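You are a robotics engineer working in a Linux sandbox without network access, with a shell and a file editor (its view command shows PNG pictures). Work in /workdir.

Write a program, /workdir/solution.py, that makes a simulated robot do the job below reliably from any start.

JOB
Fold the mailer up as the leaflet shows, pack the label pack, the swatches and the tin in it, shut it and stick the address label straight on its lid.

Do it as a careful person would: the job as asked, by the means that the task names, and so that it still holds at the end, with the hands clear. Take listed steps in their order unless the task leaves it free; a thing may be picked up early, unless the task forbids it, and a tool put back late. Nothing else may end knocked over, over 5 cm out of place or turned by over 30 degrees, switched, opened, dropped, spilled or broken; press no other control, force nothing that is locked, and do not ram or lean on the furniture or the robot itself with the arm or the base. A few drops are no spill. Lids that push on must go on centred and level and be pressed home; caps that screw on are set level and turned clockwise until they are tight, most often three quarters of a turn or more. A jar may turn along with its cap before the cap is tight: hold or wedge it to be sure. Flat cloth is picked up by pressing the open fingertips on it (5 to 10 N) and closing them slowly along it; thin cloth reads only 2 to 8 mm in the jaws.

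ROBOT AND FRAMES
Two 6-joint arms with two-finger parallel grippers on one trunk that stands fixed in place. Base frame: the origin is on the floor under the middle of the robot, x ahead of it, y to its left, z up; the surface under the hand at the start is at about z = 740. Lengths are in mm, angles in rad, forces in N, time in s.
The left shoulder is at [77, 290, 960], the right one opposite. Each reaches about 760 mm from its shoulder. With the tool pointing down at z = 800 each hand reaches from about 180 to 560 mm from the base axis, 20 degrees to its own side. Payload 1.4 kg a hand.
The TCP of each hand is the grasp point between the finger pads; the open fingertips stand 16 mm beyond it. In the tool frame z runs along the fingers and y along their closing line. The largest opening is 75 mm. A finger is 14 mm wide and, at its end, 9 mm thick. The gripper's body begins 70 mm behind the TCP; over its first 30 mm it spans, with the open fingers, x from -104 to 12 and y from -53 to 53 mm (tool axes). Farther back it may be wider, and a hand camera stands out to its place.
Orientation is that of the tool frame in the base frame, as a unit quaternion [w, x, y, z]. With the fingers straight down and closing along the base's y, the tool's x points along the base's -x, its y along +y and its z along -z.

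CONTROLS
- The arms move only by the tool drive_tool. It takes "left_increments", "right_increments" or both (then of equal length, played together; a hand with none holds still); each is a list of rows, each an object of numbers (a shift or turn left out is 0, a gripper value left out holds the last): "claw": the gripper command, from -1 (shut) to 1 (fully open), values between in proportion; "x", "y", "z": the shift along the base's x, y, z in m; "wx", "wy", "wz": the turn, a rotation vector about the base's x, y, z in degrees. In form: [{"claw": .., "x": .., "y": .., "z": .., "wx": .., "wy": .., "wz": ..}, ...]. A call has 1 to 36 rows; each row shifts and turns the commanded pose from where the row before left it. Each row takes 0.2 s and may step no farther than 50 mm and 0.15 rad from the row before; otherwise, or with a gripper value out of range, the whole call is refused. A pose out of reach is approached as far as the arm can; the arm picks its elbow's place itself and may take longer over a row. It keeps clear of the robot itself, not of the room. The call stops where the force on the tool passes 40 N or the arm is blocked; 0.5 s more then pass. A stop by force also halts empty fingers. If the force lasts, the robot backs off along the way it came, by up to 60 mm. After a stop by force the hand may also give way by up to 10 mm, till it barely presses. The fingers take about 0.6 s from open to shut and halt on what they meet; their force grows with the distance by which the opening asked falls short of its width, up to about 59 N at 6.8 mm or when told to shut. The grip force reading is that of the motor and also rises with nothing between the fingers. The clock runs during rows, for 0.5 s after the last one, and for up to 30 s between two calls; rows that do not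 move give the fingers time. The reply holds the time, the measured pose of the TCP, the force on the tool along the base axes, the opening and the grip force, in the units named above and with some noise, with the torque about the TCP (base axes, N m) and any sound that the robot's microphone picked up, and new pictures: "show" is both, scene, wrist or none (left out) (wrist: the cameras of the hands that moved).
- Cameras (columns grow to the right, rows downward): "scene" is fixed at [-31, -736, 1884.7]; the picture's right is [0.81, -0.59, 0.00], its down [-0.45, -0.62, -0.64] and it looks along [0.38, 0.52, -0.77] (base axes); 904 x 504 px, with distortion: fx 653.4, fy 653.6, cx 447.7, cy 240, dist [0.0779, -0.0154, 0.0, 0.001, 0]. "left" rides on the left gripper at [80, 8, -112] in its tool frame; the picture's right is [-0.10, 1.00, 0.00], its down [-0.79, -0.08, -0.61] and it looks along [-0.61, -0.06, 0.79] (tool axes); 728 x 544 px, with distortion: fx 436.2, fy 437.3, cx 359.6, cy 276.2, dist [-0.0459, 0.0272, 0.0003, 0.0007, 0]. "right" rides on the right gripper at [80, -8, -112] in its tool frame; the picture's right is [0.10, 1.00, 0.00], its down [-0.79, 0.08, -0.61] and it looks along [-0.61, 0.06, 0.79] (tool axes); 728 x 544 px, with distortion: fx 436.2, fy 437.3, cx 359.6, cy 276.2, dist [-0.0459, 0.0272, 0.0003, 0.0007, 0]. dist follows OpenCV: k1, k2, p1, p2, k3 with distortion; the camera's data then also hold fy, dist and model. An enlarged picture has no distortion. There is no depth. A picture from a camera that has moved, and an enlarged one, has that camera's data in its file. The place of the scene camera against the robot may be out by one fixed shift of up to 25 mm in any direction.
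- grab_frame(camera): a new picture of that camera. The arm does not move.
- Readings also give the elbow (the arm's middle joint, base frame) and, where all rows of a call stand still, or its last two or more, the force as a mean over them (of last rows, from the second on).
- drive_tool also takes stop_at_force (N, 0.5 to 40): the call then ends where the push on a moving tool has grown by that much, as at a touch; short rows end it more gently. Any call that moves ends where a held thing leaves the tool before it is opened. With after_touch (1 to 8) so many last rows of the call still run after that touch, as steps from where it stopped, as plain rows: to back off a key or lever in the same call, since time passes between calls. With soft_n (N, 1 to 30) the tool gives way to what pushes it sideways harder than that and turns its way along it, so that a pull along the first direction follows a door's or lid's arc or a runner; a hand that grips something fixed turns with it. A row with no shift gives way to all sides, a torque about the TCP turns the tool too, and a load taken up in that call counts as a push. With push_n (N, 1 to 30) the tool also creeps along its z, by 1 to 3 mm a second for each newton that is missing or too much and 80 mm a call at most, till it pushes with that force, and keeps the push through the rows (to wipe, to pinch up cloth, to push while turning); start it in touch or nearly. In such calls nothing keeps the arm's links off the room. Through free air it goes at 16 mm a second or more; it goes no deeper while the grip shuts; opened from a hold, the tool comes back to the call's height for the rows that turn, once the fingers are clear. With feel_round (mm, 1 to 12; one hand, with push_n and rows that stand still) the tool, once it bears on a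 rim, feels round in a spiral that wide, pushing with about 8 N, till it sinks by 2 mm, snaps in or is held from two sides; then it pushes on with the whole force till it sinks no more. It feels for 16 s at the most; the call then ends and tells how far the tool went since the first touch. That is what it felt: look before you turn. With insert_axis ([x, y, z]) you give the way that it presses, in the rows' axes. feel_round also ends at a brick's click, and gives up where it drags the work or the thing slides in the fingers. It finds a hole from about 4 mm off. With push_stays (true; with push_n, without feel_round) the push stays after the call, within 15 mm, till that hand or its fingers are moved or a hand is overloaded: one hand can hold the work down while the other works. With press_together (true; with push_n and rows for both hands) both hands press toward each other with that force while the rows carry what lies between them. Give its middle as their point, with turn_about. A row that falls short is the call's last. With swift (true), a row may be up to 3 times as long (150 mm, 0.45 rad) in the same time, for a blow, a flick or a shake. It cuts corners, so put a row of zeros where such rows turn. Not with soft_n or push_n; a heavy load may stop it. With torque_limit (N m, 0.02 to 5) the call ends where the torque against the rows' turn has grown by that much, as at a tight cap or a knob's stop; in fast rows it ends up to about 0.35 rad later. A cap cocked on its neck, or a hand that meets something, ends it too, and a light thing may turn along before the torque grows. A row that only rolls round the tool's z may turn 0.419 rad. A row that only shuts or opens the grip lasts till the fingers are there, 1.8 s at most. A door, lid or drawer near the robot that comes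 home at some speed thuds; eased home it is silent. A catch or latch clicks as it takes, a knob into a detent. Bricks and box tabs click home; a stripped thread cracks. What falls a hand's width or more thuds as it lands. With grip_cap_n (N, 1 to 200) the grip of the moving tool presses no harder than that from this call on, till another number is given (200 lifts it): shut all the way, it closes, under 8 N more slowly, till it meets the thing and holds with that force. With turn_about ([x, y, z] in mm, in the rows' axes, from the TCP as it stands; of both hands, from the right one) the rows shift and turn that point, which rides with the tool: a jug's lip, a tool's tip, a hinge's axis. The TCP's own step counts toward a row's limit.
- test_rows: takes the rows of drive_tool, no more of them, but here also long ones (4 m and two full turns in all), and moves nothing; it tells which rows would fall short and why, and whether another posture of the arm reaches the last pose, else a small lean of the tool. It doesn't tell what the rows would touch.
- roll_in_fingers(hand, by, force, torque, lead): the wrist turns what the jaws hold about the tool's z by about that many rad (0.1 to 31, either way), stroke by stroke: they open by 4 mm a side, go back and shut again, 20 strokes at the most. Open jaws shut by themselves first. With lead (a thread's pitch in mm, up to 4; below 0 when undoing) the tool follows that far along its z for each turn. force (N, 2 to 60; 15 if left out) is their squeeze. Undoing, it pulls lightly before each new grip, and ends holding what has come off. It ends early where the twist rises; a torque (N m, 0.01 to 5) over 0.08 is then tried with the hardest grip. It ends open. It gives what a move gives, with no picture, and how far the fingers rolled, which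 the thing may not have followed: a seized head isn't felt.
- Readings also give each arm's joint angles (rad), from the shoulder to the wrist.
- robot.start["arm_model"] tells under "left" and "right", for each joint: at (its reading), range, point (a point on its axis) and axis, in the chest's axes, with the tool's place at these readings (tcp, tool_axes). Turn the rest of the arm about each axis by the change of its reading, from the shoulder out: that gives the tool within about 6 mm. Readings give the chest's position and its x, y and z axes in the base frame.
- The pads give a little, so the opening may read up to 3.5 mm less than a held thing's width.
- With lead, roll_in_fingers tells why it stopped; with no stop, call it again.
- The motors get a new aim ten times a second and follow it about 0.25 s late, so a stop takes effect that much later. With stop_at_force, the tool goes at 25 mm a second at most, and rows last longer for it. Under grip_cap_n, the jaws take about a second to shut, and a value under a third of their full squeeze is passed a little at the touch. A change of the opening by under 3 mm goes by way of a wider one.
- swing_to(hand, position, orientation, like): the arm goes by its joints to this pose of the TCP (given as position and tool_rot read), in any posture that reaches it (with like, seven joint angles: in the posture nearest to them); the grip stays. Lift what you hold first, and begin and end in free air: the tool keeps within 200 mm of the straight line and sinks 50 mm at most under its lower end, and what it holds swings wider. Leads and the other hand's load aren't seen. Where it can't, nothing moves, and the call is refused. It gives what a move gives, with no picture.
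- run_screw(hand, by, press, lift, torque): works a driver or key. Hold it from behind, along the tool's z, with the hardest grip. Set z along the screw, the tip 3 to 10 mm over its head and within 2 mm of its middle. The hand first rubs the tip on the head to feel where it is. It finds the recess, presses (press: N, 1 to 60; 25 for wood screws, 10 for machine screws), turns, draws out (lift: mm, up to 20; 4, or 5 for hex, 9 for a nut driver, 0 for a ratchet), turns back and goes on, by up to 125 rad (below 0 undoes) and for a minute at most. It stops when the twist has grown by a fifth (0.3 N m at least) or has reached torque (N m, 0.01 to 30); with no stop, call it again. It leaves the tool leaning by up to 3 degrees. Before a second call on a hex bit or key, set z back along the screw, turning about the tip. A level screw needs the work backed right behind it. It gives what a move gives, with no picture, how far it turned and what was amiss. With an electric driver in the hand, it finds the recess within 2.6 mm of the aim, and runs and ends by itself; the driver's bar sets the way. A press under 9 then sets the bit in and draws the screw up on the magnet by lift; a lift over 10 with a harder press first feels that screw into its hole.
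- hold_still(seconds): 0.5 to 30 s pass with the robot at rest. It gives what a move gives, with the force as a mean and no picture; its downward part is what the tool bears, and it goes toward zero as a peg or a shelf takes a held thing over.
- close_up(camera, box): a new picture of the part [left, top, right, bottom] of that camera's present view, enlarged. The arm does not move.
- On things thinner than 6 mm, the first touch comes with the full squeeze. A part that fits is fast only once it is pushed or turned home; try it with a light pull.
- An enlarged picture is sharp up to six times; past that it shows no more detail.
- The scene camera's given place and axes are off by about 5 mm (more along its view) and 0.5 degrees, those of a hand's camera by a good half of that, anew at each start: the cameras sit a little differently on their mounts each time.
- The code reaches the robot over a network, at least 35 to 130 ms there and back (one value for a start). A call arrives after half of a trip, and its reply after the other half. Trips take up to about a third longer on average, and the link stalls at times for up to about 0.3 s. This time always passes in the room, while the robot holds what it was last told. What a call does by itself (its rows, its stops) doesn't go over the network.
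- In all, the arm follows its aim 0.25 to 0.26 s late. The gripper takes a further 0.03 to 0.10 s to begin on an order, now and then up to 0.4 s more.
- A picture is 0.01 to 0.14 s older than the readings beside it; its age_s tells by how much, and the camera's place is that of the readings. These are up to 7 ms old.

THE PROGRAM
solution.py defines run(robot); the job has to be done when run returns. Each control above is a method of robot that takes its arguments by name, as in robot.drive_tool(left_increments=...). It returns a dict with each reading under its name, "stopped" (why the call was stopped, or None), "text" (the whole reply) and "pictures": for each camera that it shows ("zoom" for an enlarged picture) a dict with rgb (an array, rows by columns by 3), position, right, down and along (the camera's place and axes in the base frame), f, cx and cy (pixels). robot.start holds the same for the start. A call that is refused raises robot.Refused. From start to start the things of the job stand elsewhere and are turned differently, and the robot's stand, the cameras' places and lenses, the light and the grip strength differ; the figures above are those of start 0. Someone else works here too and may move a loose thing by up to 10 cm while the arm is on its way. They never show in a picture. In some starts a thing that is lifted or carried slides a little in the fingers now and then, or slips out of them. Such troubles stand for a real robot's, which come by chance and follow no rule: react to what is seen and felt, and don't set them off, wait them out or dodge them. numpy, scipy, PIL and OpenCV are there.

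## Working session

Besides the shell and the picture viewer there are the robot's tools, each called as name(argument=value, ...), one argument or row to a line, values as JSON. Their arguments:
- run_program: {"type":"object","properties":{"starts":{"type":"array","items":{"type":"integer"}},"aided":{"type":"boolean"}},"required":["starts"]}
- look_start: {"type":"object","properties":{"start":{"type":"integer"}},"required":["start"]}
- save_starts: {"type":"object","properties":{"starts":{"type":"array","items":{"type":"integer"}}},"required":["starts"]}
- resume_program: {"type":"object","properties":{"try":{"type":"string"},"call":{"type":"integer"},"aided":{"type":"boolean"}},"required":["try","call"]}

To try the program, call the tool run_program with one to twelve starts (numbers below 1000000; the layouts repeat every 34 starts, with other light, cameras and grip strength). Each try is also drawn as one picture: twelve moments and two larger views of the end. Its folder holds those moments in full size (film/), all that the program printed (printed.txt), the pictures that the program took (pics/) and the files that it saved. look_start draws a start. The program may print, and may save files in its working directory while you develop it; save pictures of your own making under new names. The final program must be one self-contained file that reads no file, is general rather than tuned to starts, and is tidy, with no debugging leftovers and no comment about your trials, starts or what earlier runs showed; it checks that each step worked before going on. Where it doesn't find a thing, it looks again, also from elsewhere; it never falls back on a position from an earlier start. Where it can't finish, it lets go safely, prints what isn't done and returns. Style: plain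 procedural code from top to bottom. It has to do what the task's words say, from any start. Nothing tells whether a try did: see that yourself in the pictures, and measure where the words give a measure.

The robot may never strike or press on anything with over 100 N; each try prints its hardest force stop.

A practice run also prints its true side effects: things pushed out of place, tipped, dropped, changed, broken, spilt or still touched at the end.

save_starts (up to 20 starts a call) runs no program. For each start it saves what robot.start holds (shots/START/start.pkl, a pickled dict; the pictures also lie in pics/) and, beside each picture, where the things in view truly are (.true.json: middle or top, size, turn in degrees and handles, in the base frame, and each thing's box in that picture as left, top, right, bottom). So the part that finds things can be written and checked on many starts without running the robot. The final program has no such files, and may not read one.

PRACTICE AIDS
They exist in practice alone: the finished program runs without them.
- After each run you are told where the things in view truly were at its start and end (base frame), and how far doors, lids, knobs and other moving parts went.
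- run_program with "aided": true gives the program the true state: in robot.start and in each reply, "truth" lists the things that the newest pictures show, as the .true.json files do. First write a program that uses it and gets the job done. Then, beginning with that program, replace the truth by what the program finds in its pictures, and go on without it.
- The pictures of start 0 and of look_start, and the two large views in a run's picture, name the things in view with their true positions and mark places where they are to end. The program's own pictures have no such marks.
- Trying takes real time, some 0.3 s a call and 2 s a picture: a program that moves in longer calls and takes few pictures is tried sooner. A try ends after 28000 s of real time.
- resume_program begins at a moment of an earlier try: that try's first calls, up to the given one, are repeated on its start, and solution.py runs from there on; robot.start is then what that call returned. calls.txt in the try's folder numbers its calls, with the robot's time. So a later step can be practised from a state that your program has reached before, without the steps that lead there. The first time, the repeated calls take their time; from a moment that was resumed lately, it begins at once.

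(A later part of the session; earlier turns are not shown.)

run_program(
  starts=[200,201,202,203],
)

```text
start 200: the program ran to its end; ended at 1296 s after 750 calls; force stops 1, the hardest at 40 N; side effects: none; picture: runs/102_start200/film.png
truly, at the start (base frame, mm): mailer middle [466.0, -32.0, 741.0], turned 8.0 degrees; label pack middle [253.0, 518.0, 748.0], turned 10.0 degrees; mailer inside top [465.0, -28.0, 743.0], turned 8.0 degrees; swatches middle [242.0, 392.0, 748.0], turned -77.0 degrees; tin middle [322.0, -301.0, 748.0], turned 101.0 degrees; address label middle [476.0, -290.0, 815.0], turned -90.0 degrees; mailer left lid wing middle [330.0, 130.0, 741.0], turned to 0.0 degrees (shut 90.0, open 0.0); mailer tuck flap middle [427.0, 230.0, 741.0], turned to -0.0 degrees (shut 90.0, open 0.0); mailer lid middle [439.0, 146.0, 741.0], turned to -0.0 degrees (shut 90.0, open 0.0); mailer left back ear middle [333.0, 38.0, 741.0], turned to 0.0 degrees (shut 90.0, open 0.0); mailer back wall middle [453.0, 58.0, 741.0], turned to -0.0 degrees (shut 90.0, open 0.0); mailer right lid wing middle [549.0, 162.0, 741.0], turned to 0.0 degrees (shut 90.0, open 0.0); mailer left outer wall middle [337.0, -51.0, 741.0], turned to -0.0 degrees (shut 90.0, open 0.0); mailer left wall top middle [303.0, -56.0, 741.0], turned to 0.0 degrees (shut 90.0, open 0.0); mailer right back ear middle [573.0, 74.0, 741.0], turned to 0.0 degrees (shut 90.0, open 0.0); mailer left inner wall middle [269.0, -61.0, 741.0], turned to 0.0 degrees (shut 90.0, open 0.0)
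truly, at the end (base frame, mm): mailer middle [429.0, -13.0, 741.0], turned -76.0 degrees; address label middle [436.0, -41.0, 804.0], turned -77.0 degrees; label feeder middle [506.0, -290.0, 777.0], turned -90.0 degrees; mailer right wall top middle [452.0, -106.0, 805.0], turned to 79.5 degrees (shut 90.0, open 0.0); mailer left wall top middle [407.0, 79.0, 805.0], turned to 78.9 degrees (shut 90.0, open 0.0); mailer right outer wall middle [453.0, -109.0, 773.0], turned to 89.7 degrees (shut 90.0, open 0.0); mailer left outer wall middle [406.0, 82.0, 773.0], turned to 89.7 degrees (shut 90.0, open 0.0); mailer right inner wall middle [451.0, -103.0, 775.0], turned to 100.8 degrees (shut 90.0, open 0.0); mailer left inner wall middle [407.0, 76.0, 775.0], turned to 101.1 degrees (shut 90.0, open 0.0); mailer front wall middle [372.0, -27.0, 773.0], turned to 89.3 degrees (shut 90.0, open 0.0); mailer tuck flap middle [376.0, -26.0, 772.0], turned to 91.2 degrees (shut 90.0, open 0.0); mailer lid middle [430.0, -13.0, 802.0], turned to 91.1 degrees (shut 90.0, open 0.0); mailer back wall middle [486.0, 1.0, 773.0], turned to 91.2 degrees (shut 90.0, open 0.0)
truly, parts that move: mailer left lid wing turns from 90 (shut) to 0 (open) degrees: 0 at the start, -4 to 89.4 on the way, 88.3 at the end; mailer tuck flap turns from 90 (shut) to 0 (open) degrees: -0 at the start, -0.1 to 157.8 on the way, 91.2 at the end; mailer lid turns from 90 (shut) to 0 (open) degrees: -0 at the start, -12.3 to 98.1 on the way, 91.1 at the end; mailer left back ear turns from 90 (shut) to 0 (open) degrees: 0 at the start, 0 to 172 on the way, 89.5 at the end; mailer back wall turns from 90 (shut) to 0 (open) degrees: -0 at the start, -0 to 92.3 on the way, 91.2 at the end; mailer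 right lid wing turns from 90 (shut) to 0 (open) degrees: 0 at the start, -4.9 to 89.6 on the way, 87.9 at the end; mailer left outer wall turns from 90 (shut) to 0 (open) degrees: -0 at the start, -0.2 to 90.4 on the way, 89.7 at the end; mailer left wall top turns from 90 (shut) to 0 (open) degrees: 0 at the start, -0.1 to 84.1 on the way, 78.9 at the end
The mailer is folded, packed, shut and labelled.

start 201: the program ran to its end; ended at 1331 s after 702 calls; force stops 0; side effects: none; picture: runs/102_start201/film.png
truly, at the start (base frame, mm): mailer middle [447.0, 16.0, 741.0], turned -113.0 degrees; label pack middle [413.0, 368.0, 748.0], turned 78.0 degrees; mailer inside top [451.0, 15.0, 743.0], turned -113.0 degrees; swatches middle [533.0, 317.0, 748.0], turned 51.0 degrees; tin middle [403.0, -300.0, 748.0], turned 110.0 degrees; address label middle [679.0, -287.0, 815.0], turned -74.0 degrees; mailer left front ear middle [414.0, 163.0, 741.0], turned to -0.0 degrees (shut 90.0, open 0.0); mailer front wall middle [364.0, 52.0, 741.0], turned to 0.0 degrees (shut 90.0, open 0.0); mailer right front ear middle [317.0, -60.0, 741.0], turned to -0.0 degrees (shut 90.0, open 0.0); mailer right inner wall middle [368.0, -167.0, 741.0], turned to 0.0 degrees (shut 90.0, open 0.0); mailer right wall top middle [382.0, -135.0, 741.0], turned to 0.0 degrees (shut 90.0, open 0.0); mailer right outer wall middle [396.0, -103.0, 741.0], turned to -0.0 degrees (shut 90.0, open 0.0); mailer left outer wall middle [499.0, 135.0, 741.0], turned to -0.0 degrees (shut 90.0, open 0.0); mailer left wall top middle [513.0, 167.0, 741.0], turned to 0.0 degrees (shut 90.0, open 0.0); mailer left inner wall middle [526.0, 199.0, 741.0], turned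 to 0.0 degrees (shut 90.0, open 0.0); mailer right back ear middle [481.0, -131.0, 741.0], turned to 0.0 degrees (shut 90.0, open 0.0)
truly, at the end (base frame, mm): mailer middle [417.0, -30.0, 741.0], turned -83.0 degrees; address label middle [430.0, -54.0, 804.0], turned -84.0 degrees; mailer right wall top middle [428.0, -124.0, 805.0], turned to 79.5 degrees (shut 90.0, open 0.0); mailer right front ear middle [392.0, -128.0, 775.0], turned to 89.9 degrees (shut 90.0, open 0.0); mailer right outer wall middle [428.0, -127.0, 773.0], turned to 89.6 degrees (shut 90.0, open 0.0); mailer right inner wall middle [427.0, -120.0, 775.0], turned to 99.8 degrees (shut 90.0, open 0.0); mailer left wall top middle [406.0, 65.0, 805.0], turned to 79.0 degrees (shut 90.0, open 0.0); mailer left front ear middle [370.0, 61.0, 775.0], turned to 89.7 degrees (shut 90.0, open 0.0); mailer left outer wall middle [405.0, 68.0, 773.0], turned to 89.6 degrees (shut 90.0, open 0.0); mailer left inner wall middle [406.0, 61.0, 775.0], turned to 100.2 degrees (shut 90.0, open 0.0); mailer left back ear middle [442.0, 69.0, 775.0], turned to 89.8 degrees (shut 90.0, open 0.0); mailer front wall middle [355.0, -37.0, 773.0], turned to 83.3 degrees (shut 90.0, open 0.0); mailer tuck flap middle [372.0, -35.0, 772.0], turned to 93.7 degrees (shut 90.0, open 0.0); mailer lid middle [426.0, -29.0, 802.0], turned to 98.8 degrees (shut 90.0, open 0.0); mailer back wall middle [479.0, -22.0, 773.0], turned to 83.2 degrees (shut 90.0, open 0.0); label feeder middle [708.0, -279.0, 777.0], turned -74.0 degrees
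truly, parts that move: mailer left front ear turns from 90 (shut) to 0 (open) degrees: -0 at the start, -56.3 to 169.4 on the way, 89.7 at the end; mailer front wall turns from 90 (shut) to 0 (open) degrees: 0 at the start, 0 to 156.4 on the way, 83.3 at the end; mailer right front ear turns from 90 (shut) to 0 (open) degrees: -0 at the start, -62.9 to 170.3 on the way, 89.9 at the end; mailer right inner wall turns from 90 (shut) to 0 (open) degrees: 0 at the start, -0.3 to 132.7 on the way, 99.8 at the end; mailer right wall top turns from 90 (shut) to 0 (open) degrees: 0 at the start, -0.2 to 85.3 on the way, 79.5 at the end; mailer right outer wall turns from 90 (shut) to 0 (open) degrees: -0 at the start, -0.4 to 90.5 on the way, 89.6 at the end; mailer left outer wall turns from 90 (shut) to 0 (open) degrees: -0 at the start, -0.2 to 90.5 on the way, 89.6 at the end; mailer left wall top turns from 90 (shut) to 0 (open) degrees: 0 at the start, -0.8 to 84.5 on the way, 79 at the end
The mailer is folded, packed, shut and labelled.

start 202: the program ran to its end; ended at 1314 s after 723 calls; force stops 1, the hardest at 40 N; side effects: none; picture: runs/102_start202/film.png
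truly, at the start (base frame, mm): mailer middle [471.0, -3.0, 741.0], turned -116.0 degrees; label pack middle [599.0, 311.0, 748.0], turned 73.0 degrees; mailer inside top [475.0, -5.0, 743.0], turned -116.0 degrees; swatches middle [462.0, 362.0, 748.0], turned -115.0 degrees; tin middle [414.0, -322.0, 748.0], turned 153.0 degrees; address label middle [604.0, -420.0, 815.0], turned -79.0 degrees; mailer front wall middle [391.0, 37.0, 741.0], turned to 0.0 degrees (shut 90.0, open 0.0); mailer left front ear middle [445.0, 145.0, 741.0], turned to -0.0 degrees (shut 90.0, open 0.0); mailer right front ear middle [338.0, -72.0, 741.0], turned to -0.0 degrees (shut 90.0, open 0.0); mailer left outer wall middle [529.0, 114.0, 741.0], turned to -0.0 degrees (shut 90.0, open 0.0); mailer right outer wall middle [414.0, -120.0, 741.0], turned to -0.0 degrees (shut 90.0, open 0.0); mailer left wall top middle [544.0, 145.0, 741.0], turned to 0.0 degrees (shut 90.0, open 0.0); mailer right wall top middle [399.0, -151.0, 741.0], turned to 0.0 degrees (shut 90.0, open 0.0); mailer left inner wall middle [560.0, 176.0, 741.0], turned to 0.0 degrees (shut 90.0, open 0.0); mailer back wall middle [553.0, -43.0, 741.0], turned to -0.0 degrees (shut 90.0, open 0.0); mailer right inner wall middle [383.0, -182.0, 741.0], turned to 0.0 degrees (shut 90.0, open 0.0)
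truly, at the end (base frame, mm): mailer middle [431.0, 1.0, 741.0], turned -72.0 degrees; address label middle [449.0, -22.0, 804.0], turned -73.0 degrees; mailer right wall top middle [459.0, -90.0, 805.0], turned to 81.1 degrees (shut 90.0, open 0.0); mailer right front ear middle [428.0, -100.0, 772.0], turned to 89.5 degrees (shut 90.0, open 0.0); mailer left wall top middle [402.0, 92.0, 805.0], turned to 78.0 degrees (shut 90.0, open 0.0); mailer right outer wall middle [460.0, -93.0, 773.0], turned to 89.6 degrees (shut 90.0, open 0.0); mailer right inner wall middle [458.0, -86.0, 775.0], turned to 98.1 degrees (shut 90.0, open 0.0); mailer left outer wall middle [401.0, 95.0, 773.0], turned to 89.7 degrees (shut 90.0, open 0.0); mailer left inner wall middle [403.0, 89.0, 775.0], turned to 102.3 degrees (shut 90.0, open 0.0); mailer left lid wing middle [412.0, 87.0, 779.0], turned to 87.9 degrees (shut 90.0, open 0.0); mailer left back ear middle [437.0, 103.0, 774.0], turned to 89.5 degrees (shut 90.0, open 0.0); mailer front wall middle [374.0, -17.0, 773.0], turned to 89.4 degrees (shut 90.0, open 0.0); mailer tuck flap middle [381.0, -15.0, 772.0], turned to 80.5 degrees (shut 90.0, open 0.0); mailer lid middle [439.0, 4.0, 802.0], turned to 98.3 degrees (shut 90.0, open 0.0); label feeder middle [635.0, -414.0, 777.0], turned -79.0 degrees; mailer back wall middle [490.0, 20.0, 773.0], turned to 83.9 degrees (shut 90.0, open 0.0)
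truly, parts that move: mailer front wall turns from 90 (shut) to 0 (open) degrees: 0 at the start, 0 to 157.4 on the way, 89.4 at the end; mailer left front ear turns from 90 (shut) to 0 (open) degrees: -0 at the start, -58.9 to 171.1 on the way, 89.5 at the end; mailer right front ear turns from 90 (shut) to 0 (open) degrees: -0 at the start, -66.1 to 172 on the way, 89.5 at the end; mailer left outer wall turns from 90 (shut) to 0 (open) degrees: -0 at the start, -0.2 to 90.4 on the way, 89.7 at the end; mailer right outer wall turns from 90 (shut) to 0 (open) degrees: -0 at the start, -0.2 to 90.5 on the way, 89.6 at the end; mailer left wall top turns from 90 (shut) to 0 (open) degrees: 0 at the start, 0 to 82.8 on the way, 78 at the end; mailer right wall top turns from 90 (shut) to 0 (open) degrees: 0 at the start, -0.2 to 83.9 on the way, 81.1 at the end; mailer left inner wall turns from 90 (shut) to 0 (open) degrees: 0 at the start, -0.4 to 129.6 on the way, 102.3 at the end
Trouble: the left hand cannot reach [611. 272. 860.].
The mailer is folded, packed, shut and labelled.

start 203: the program ran to its end; ended at 1257 s after 705 calls; force stops 0; side effects: none; picture: runs/102_start203/film.png
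truly, at the start (base frame, mm): mailer middle [515.0, -77.0, 741.0], turned 156.0 degrees; label pack middle [358.0, 139.0, 748.0], turned -5.0 degrees; mailer inside top [514.0, -80.0, 743.0], turned 156.0 degrees; swatches middle [410.0, 262.0, 748.0], turned 118.0 degrees; tin middle [281.0, -281.0, 748.0], turned -92.0 degrees; address label middle [552.0, -441.0, 815.0], turned -97.0 degrees; mailer right inner wall middle [334.0, 5.0, 741.0], turned to 0.0 degrees (shut 90.0, open 0.0); mailer right wall top middle [365.0, -9.0, 741.0], turned to 0.0 degrees (shut 90.0, open 0.0); mailer right lid wing middle [340.0, -195.0, 741.0], turned to 0.0 degrees (shut 90.0, open 0.0); mailer right outer wall middle [397.0, -23.0, 741.0], turned to -0.0 degrees (shut 90.0, open 0.0); mailer right back ear middle [368.0, -108.0, 741.0], turned to 0.0 degrees (shut 90.0, open 0.0); mailer right front ear middle [441.0, 54.0, 741.0], turned to -0.0 degrees (shut 90.0, open 0.0); mailer lid middle [441.0, -240.0, 741.0], turned to -0.0 degrees (shut 90.0, open 0.0); mailer back wall middle [478.0, -159.0, 741.0], turned to -0.0 degrees (shut 90.0, open 0.0); mailer tuck flap middle [406.0, -318.0, 741.0], turned to -0.0 degrees (shut 90.0, open 0.0); mailer front wall middle [552.0, 6.0, 741.0], turned to 0.0 degrees (shut 90.0, open 0.0)
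truly, at the end (base frame, mm): mailer middle [419.0, -21.0, 741.0], turned -76.0 degrees; address label middle [427.0, -43.0, 804.0], turned -77.0 degrees; mailer right wall top middle [442.0, -113.0, 805.0], turned to 75.9 degrees (shut 90.0, open 0.0); mailer left wall top middle [396.0, 72.0, 805.0], turned to 79.8 degrees (shut 90.0, open 0.0); mailer right outer wall middle [443.0, -116.0, 773.0], turned to 89.8 degrees (shut 90.0, open 0.0); mailer right inner wall middle [442.0, -110.0, 775.0], turned to 104.3 degrees (shut 90.0, open 0.0); mailer left outer wall middle [396.0, 75.0, 773.0], turned to 89.6 degrees (shut 90.0, open 0.0); mailer left inner wall middle [397.0, 68.0, 775.0], turned to 99.4 degrees (shut 90.0, open 0.0); mailer front wall middle [362.0, -35.0, 773.0], turned to 88.8 degrees (shut 90.0, open 0.0); mailer tuck flap middle [368.0, -34.0, 772.0], turned to 91.0 degrees (shut 90.0, open 0.0); mailer lid middle [421.0, -20.0, 802.0], turned to 92.7 degrees (shut 90.0, open 0.0); label feeder middle [582.0, -445.0, 777.0], turned -97.0 degrees; mailer back wall middle [477.0, -6.0, 773.0], turned to 89.5 degrees (shut 90.0, open 0.0); leaflet middle [737.0, 319.0, 873.0], turned -92.0 degrees
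truly, parts that move: mailer right inner wall turns from 90 (shut) to 0 (open) degrees: 0 at the start, 0 to 133.3 on the way, 104.3 at the end; mailer right wall top turns from 90 (shut) to 0 (open) degrees: 0 at the start, -0.1 to 82.7 on the way, 75.9 at the end; mailer right lid wing turns from 90 (shut) to 0 (open) degrees: 0 at the start, -2.2 to 89.6 on the way, 87.9 at the end; mailer right outer wall turns from 90 (shut) to 0 (open) degrees: -0 at the start, -0.2 to 90.4 on the way, 89.8 at the end; mailer right back ear turns from 90 (shut) to 0 (open) degrees: 0 at the start, 0 to 172 on the way, 89.6 at the end; mailer right front ear turns from 90 (shut) to 0 (open) degrees: -0 at the start, -64.3 to 172 on the way, 89.5 at the end; mailer lid turns from 90 (shut) to 0 (open) degrees: -0 at the start, -9.8 to 98.4 on the way, 92.7 at the end; mailer back wall turns from 90 (shut) to 0 (open) degrees: -0 at the start, -0.1 to 92.3 on the way, 89.5 at the end
The mailer is folded, packed, shut and labelled.
```

View /workdir/runs/102_start200/film.png

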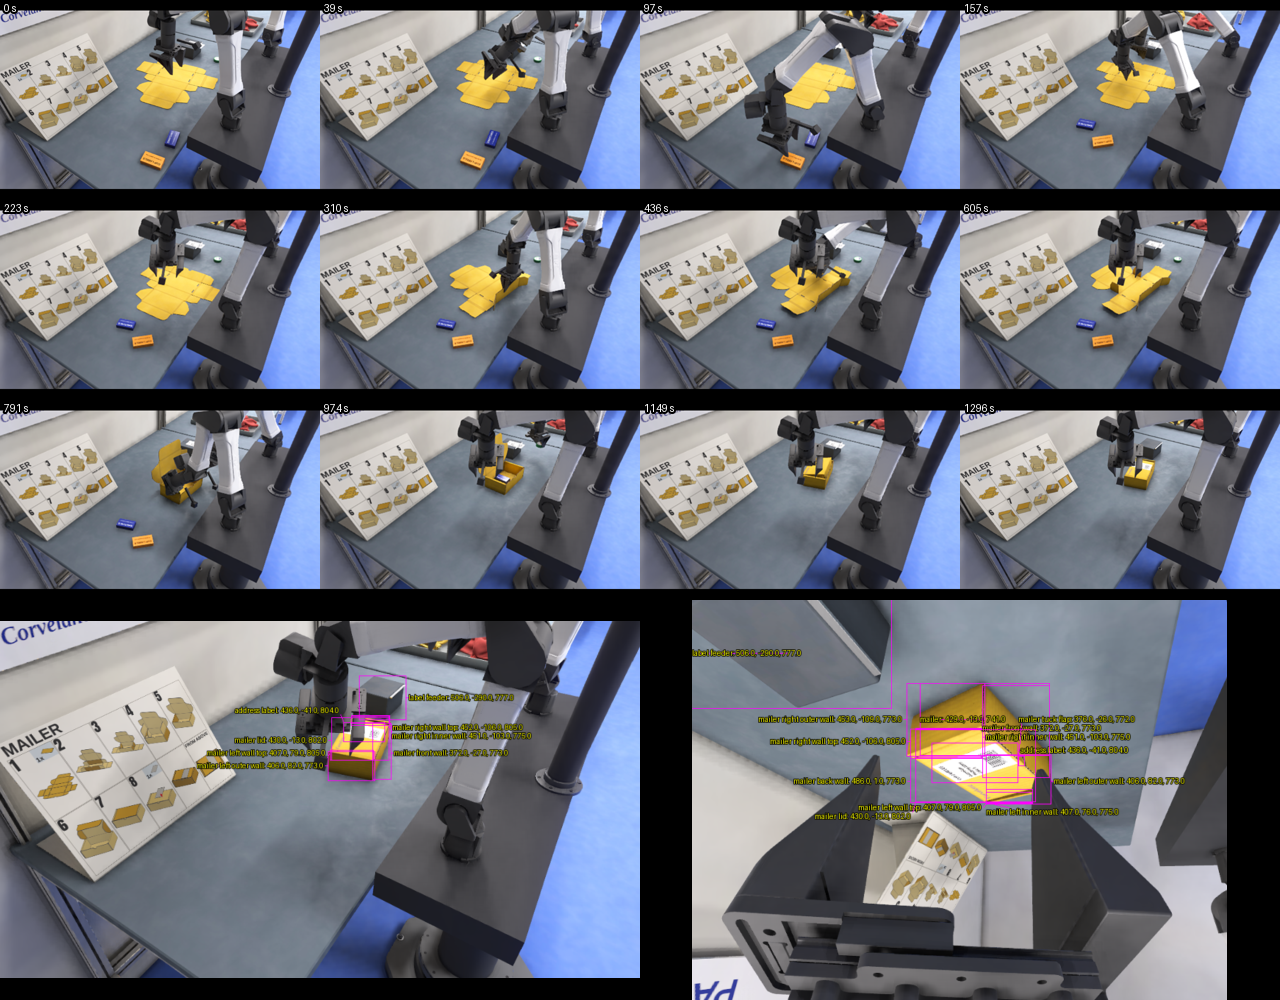

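```bash
cd /workdir; ls runs/102_start200 runs/102_start200/film; ls runs/102_start200/pics | wc -l; head -c 1500 runs/102_start200/calls.txt; echo; grep -n -i 'stop' runs/102_start200/calls.txt | grep -v stop_at | head; cat tools/end_check.py
```

```text
runs/102_start200:
calls.txt
film
film.png
pics
printed.txt
solution.py

runs/102_start200/film:
00_0s.png
01_39s.png
02_97s.png
03_157s.png
04_223s.png
05_310s.png
06_436s.png
07_605s.png
08_791s.png
09_974s.png
10_1149s.png
11_1296s.png
252
1 0.8 s swing_to
2 1.7 s swing_to
3 5.3 s drive_tool
4 6.7 s hold_still
5 6.8 s grab_frame
6 7.0 s grab_frame
7 12.3 s drive_tool
8 13.7 s hold_still
9 13.9 s grab_frame
10 14.1 s grab_frame
11 16.5 s drive_tool
12 17.9 s hold_still
13 18.0 s grab_frame
14 18.1 s grab_frame
15 20.9 s drive_tool
16 22.3 s hold_still
17 22.4 s grab_frame
18 22.6 s grab_frame
19 27.2 s drive_tool
20 28.5 s hold_still
21 28.6 s grab_frame
22 28.8 s grab_frame
23 32.1 s drive_tool
24 33.4 s hold_still
25 33.5 s grab_frame
26 33.7 s grab_frame
27 37.1 s drive_tool
28 38.5 s hold_still
29 38.6 s grab_frame
30 38.8 s grab_frame
31 43.0 s drive_tool
32 44.4 s hold_still
33 44.5 s grab_frame
34 44.7 s grab_frame
35 49.1 s drive_tool
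36 50.5 s hold_still
37 50.7 s grab_frame
38 50.8 s grab_frame
39 54.8 s drive_tool
40 56.2 s hold_still
41 56.3 s grab_frame
42 56.4 s grab_frame
43 60.9 s drive_tool
44 62.2 s hold_still
45 62.3 s grab_frame
46 62.5 s grab_frame
47 90.7 s drive_tool
48 92.1 s hold_still
49 92.1 s grab_frame
50 92.3 s grab_frame
51 96.5 s drive_tool
52 97.9 s hold_still
53 98.0 s grab_frame
54 99.5 s drive_tool
55 100.3 s drive_tool
56 101.1 s drive_tool
57 102.9 s drive_tool
58 103.8 s drive_tool
59 105.9 s drive_tool
60 107.2 s drive_tool
61 108.6 s hold_still
62 108.7 s grab_frame
63 110.5 s drive_tool
64 111.8 s hold_still
65 111.9 s grab_frame
66 113.3 s drive_tool
67 114.2 s drive_tool
68 115.0 s drive_tool
69 116.9 s drive_tool
70 117.7 s drive_tool
71 120.1 s drive_tool
72 122.6 s 
exec(open('/workdir/tools/views.py').read())
import multiprocessing as mp
def one(run):
    try: R=[r for r in records(run) if r['tag']=='end']
    except Exception: return ''
    job=mkjob(run); o=run[1:].replace('start','')
    for k in range(0,len(R)-1,2):
        V=[mkview(job,r,True) for r in R[k:k+2]]; job.box,job.angles=R[k]['box'],R[k]['angles']; spot=label_spot(job); o+=' |'
        F=[fit_label(V,spot@shift(y=y)) for y in (0,-9,9)]
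        best=max(F,key=lambda f:f[1]); e=inverse(spot)@best[0]
        o+=' '+'/'.join(f'{f[1]:.2f}' for f in F)+f' {e[:3,3].round().astype(int)}'
    return o if R else ''
if __name__=='__main__':
    cv2.setNumThreads(1)
    runs=[d.split('/')[-1] for p in sys.argv[1:] for d in sorted(glob.glob('/workdir/runs/'+p))]
    with mp.Pool(2) as p: print('\n'.join(o for o in p.map(one,runs,1) if o))
```

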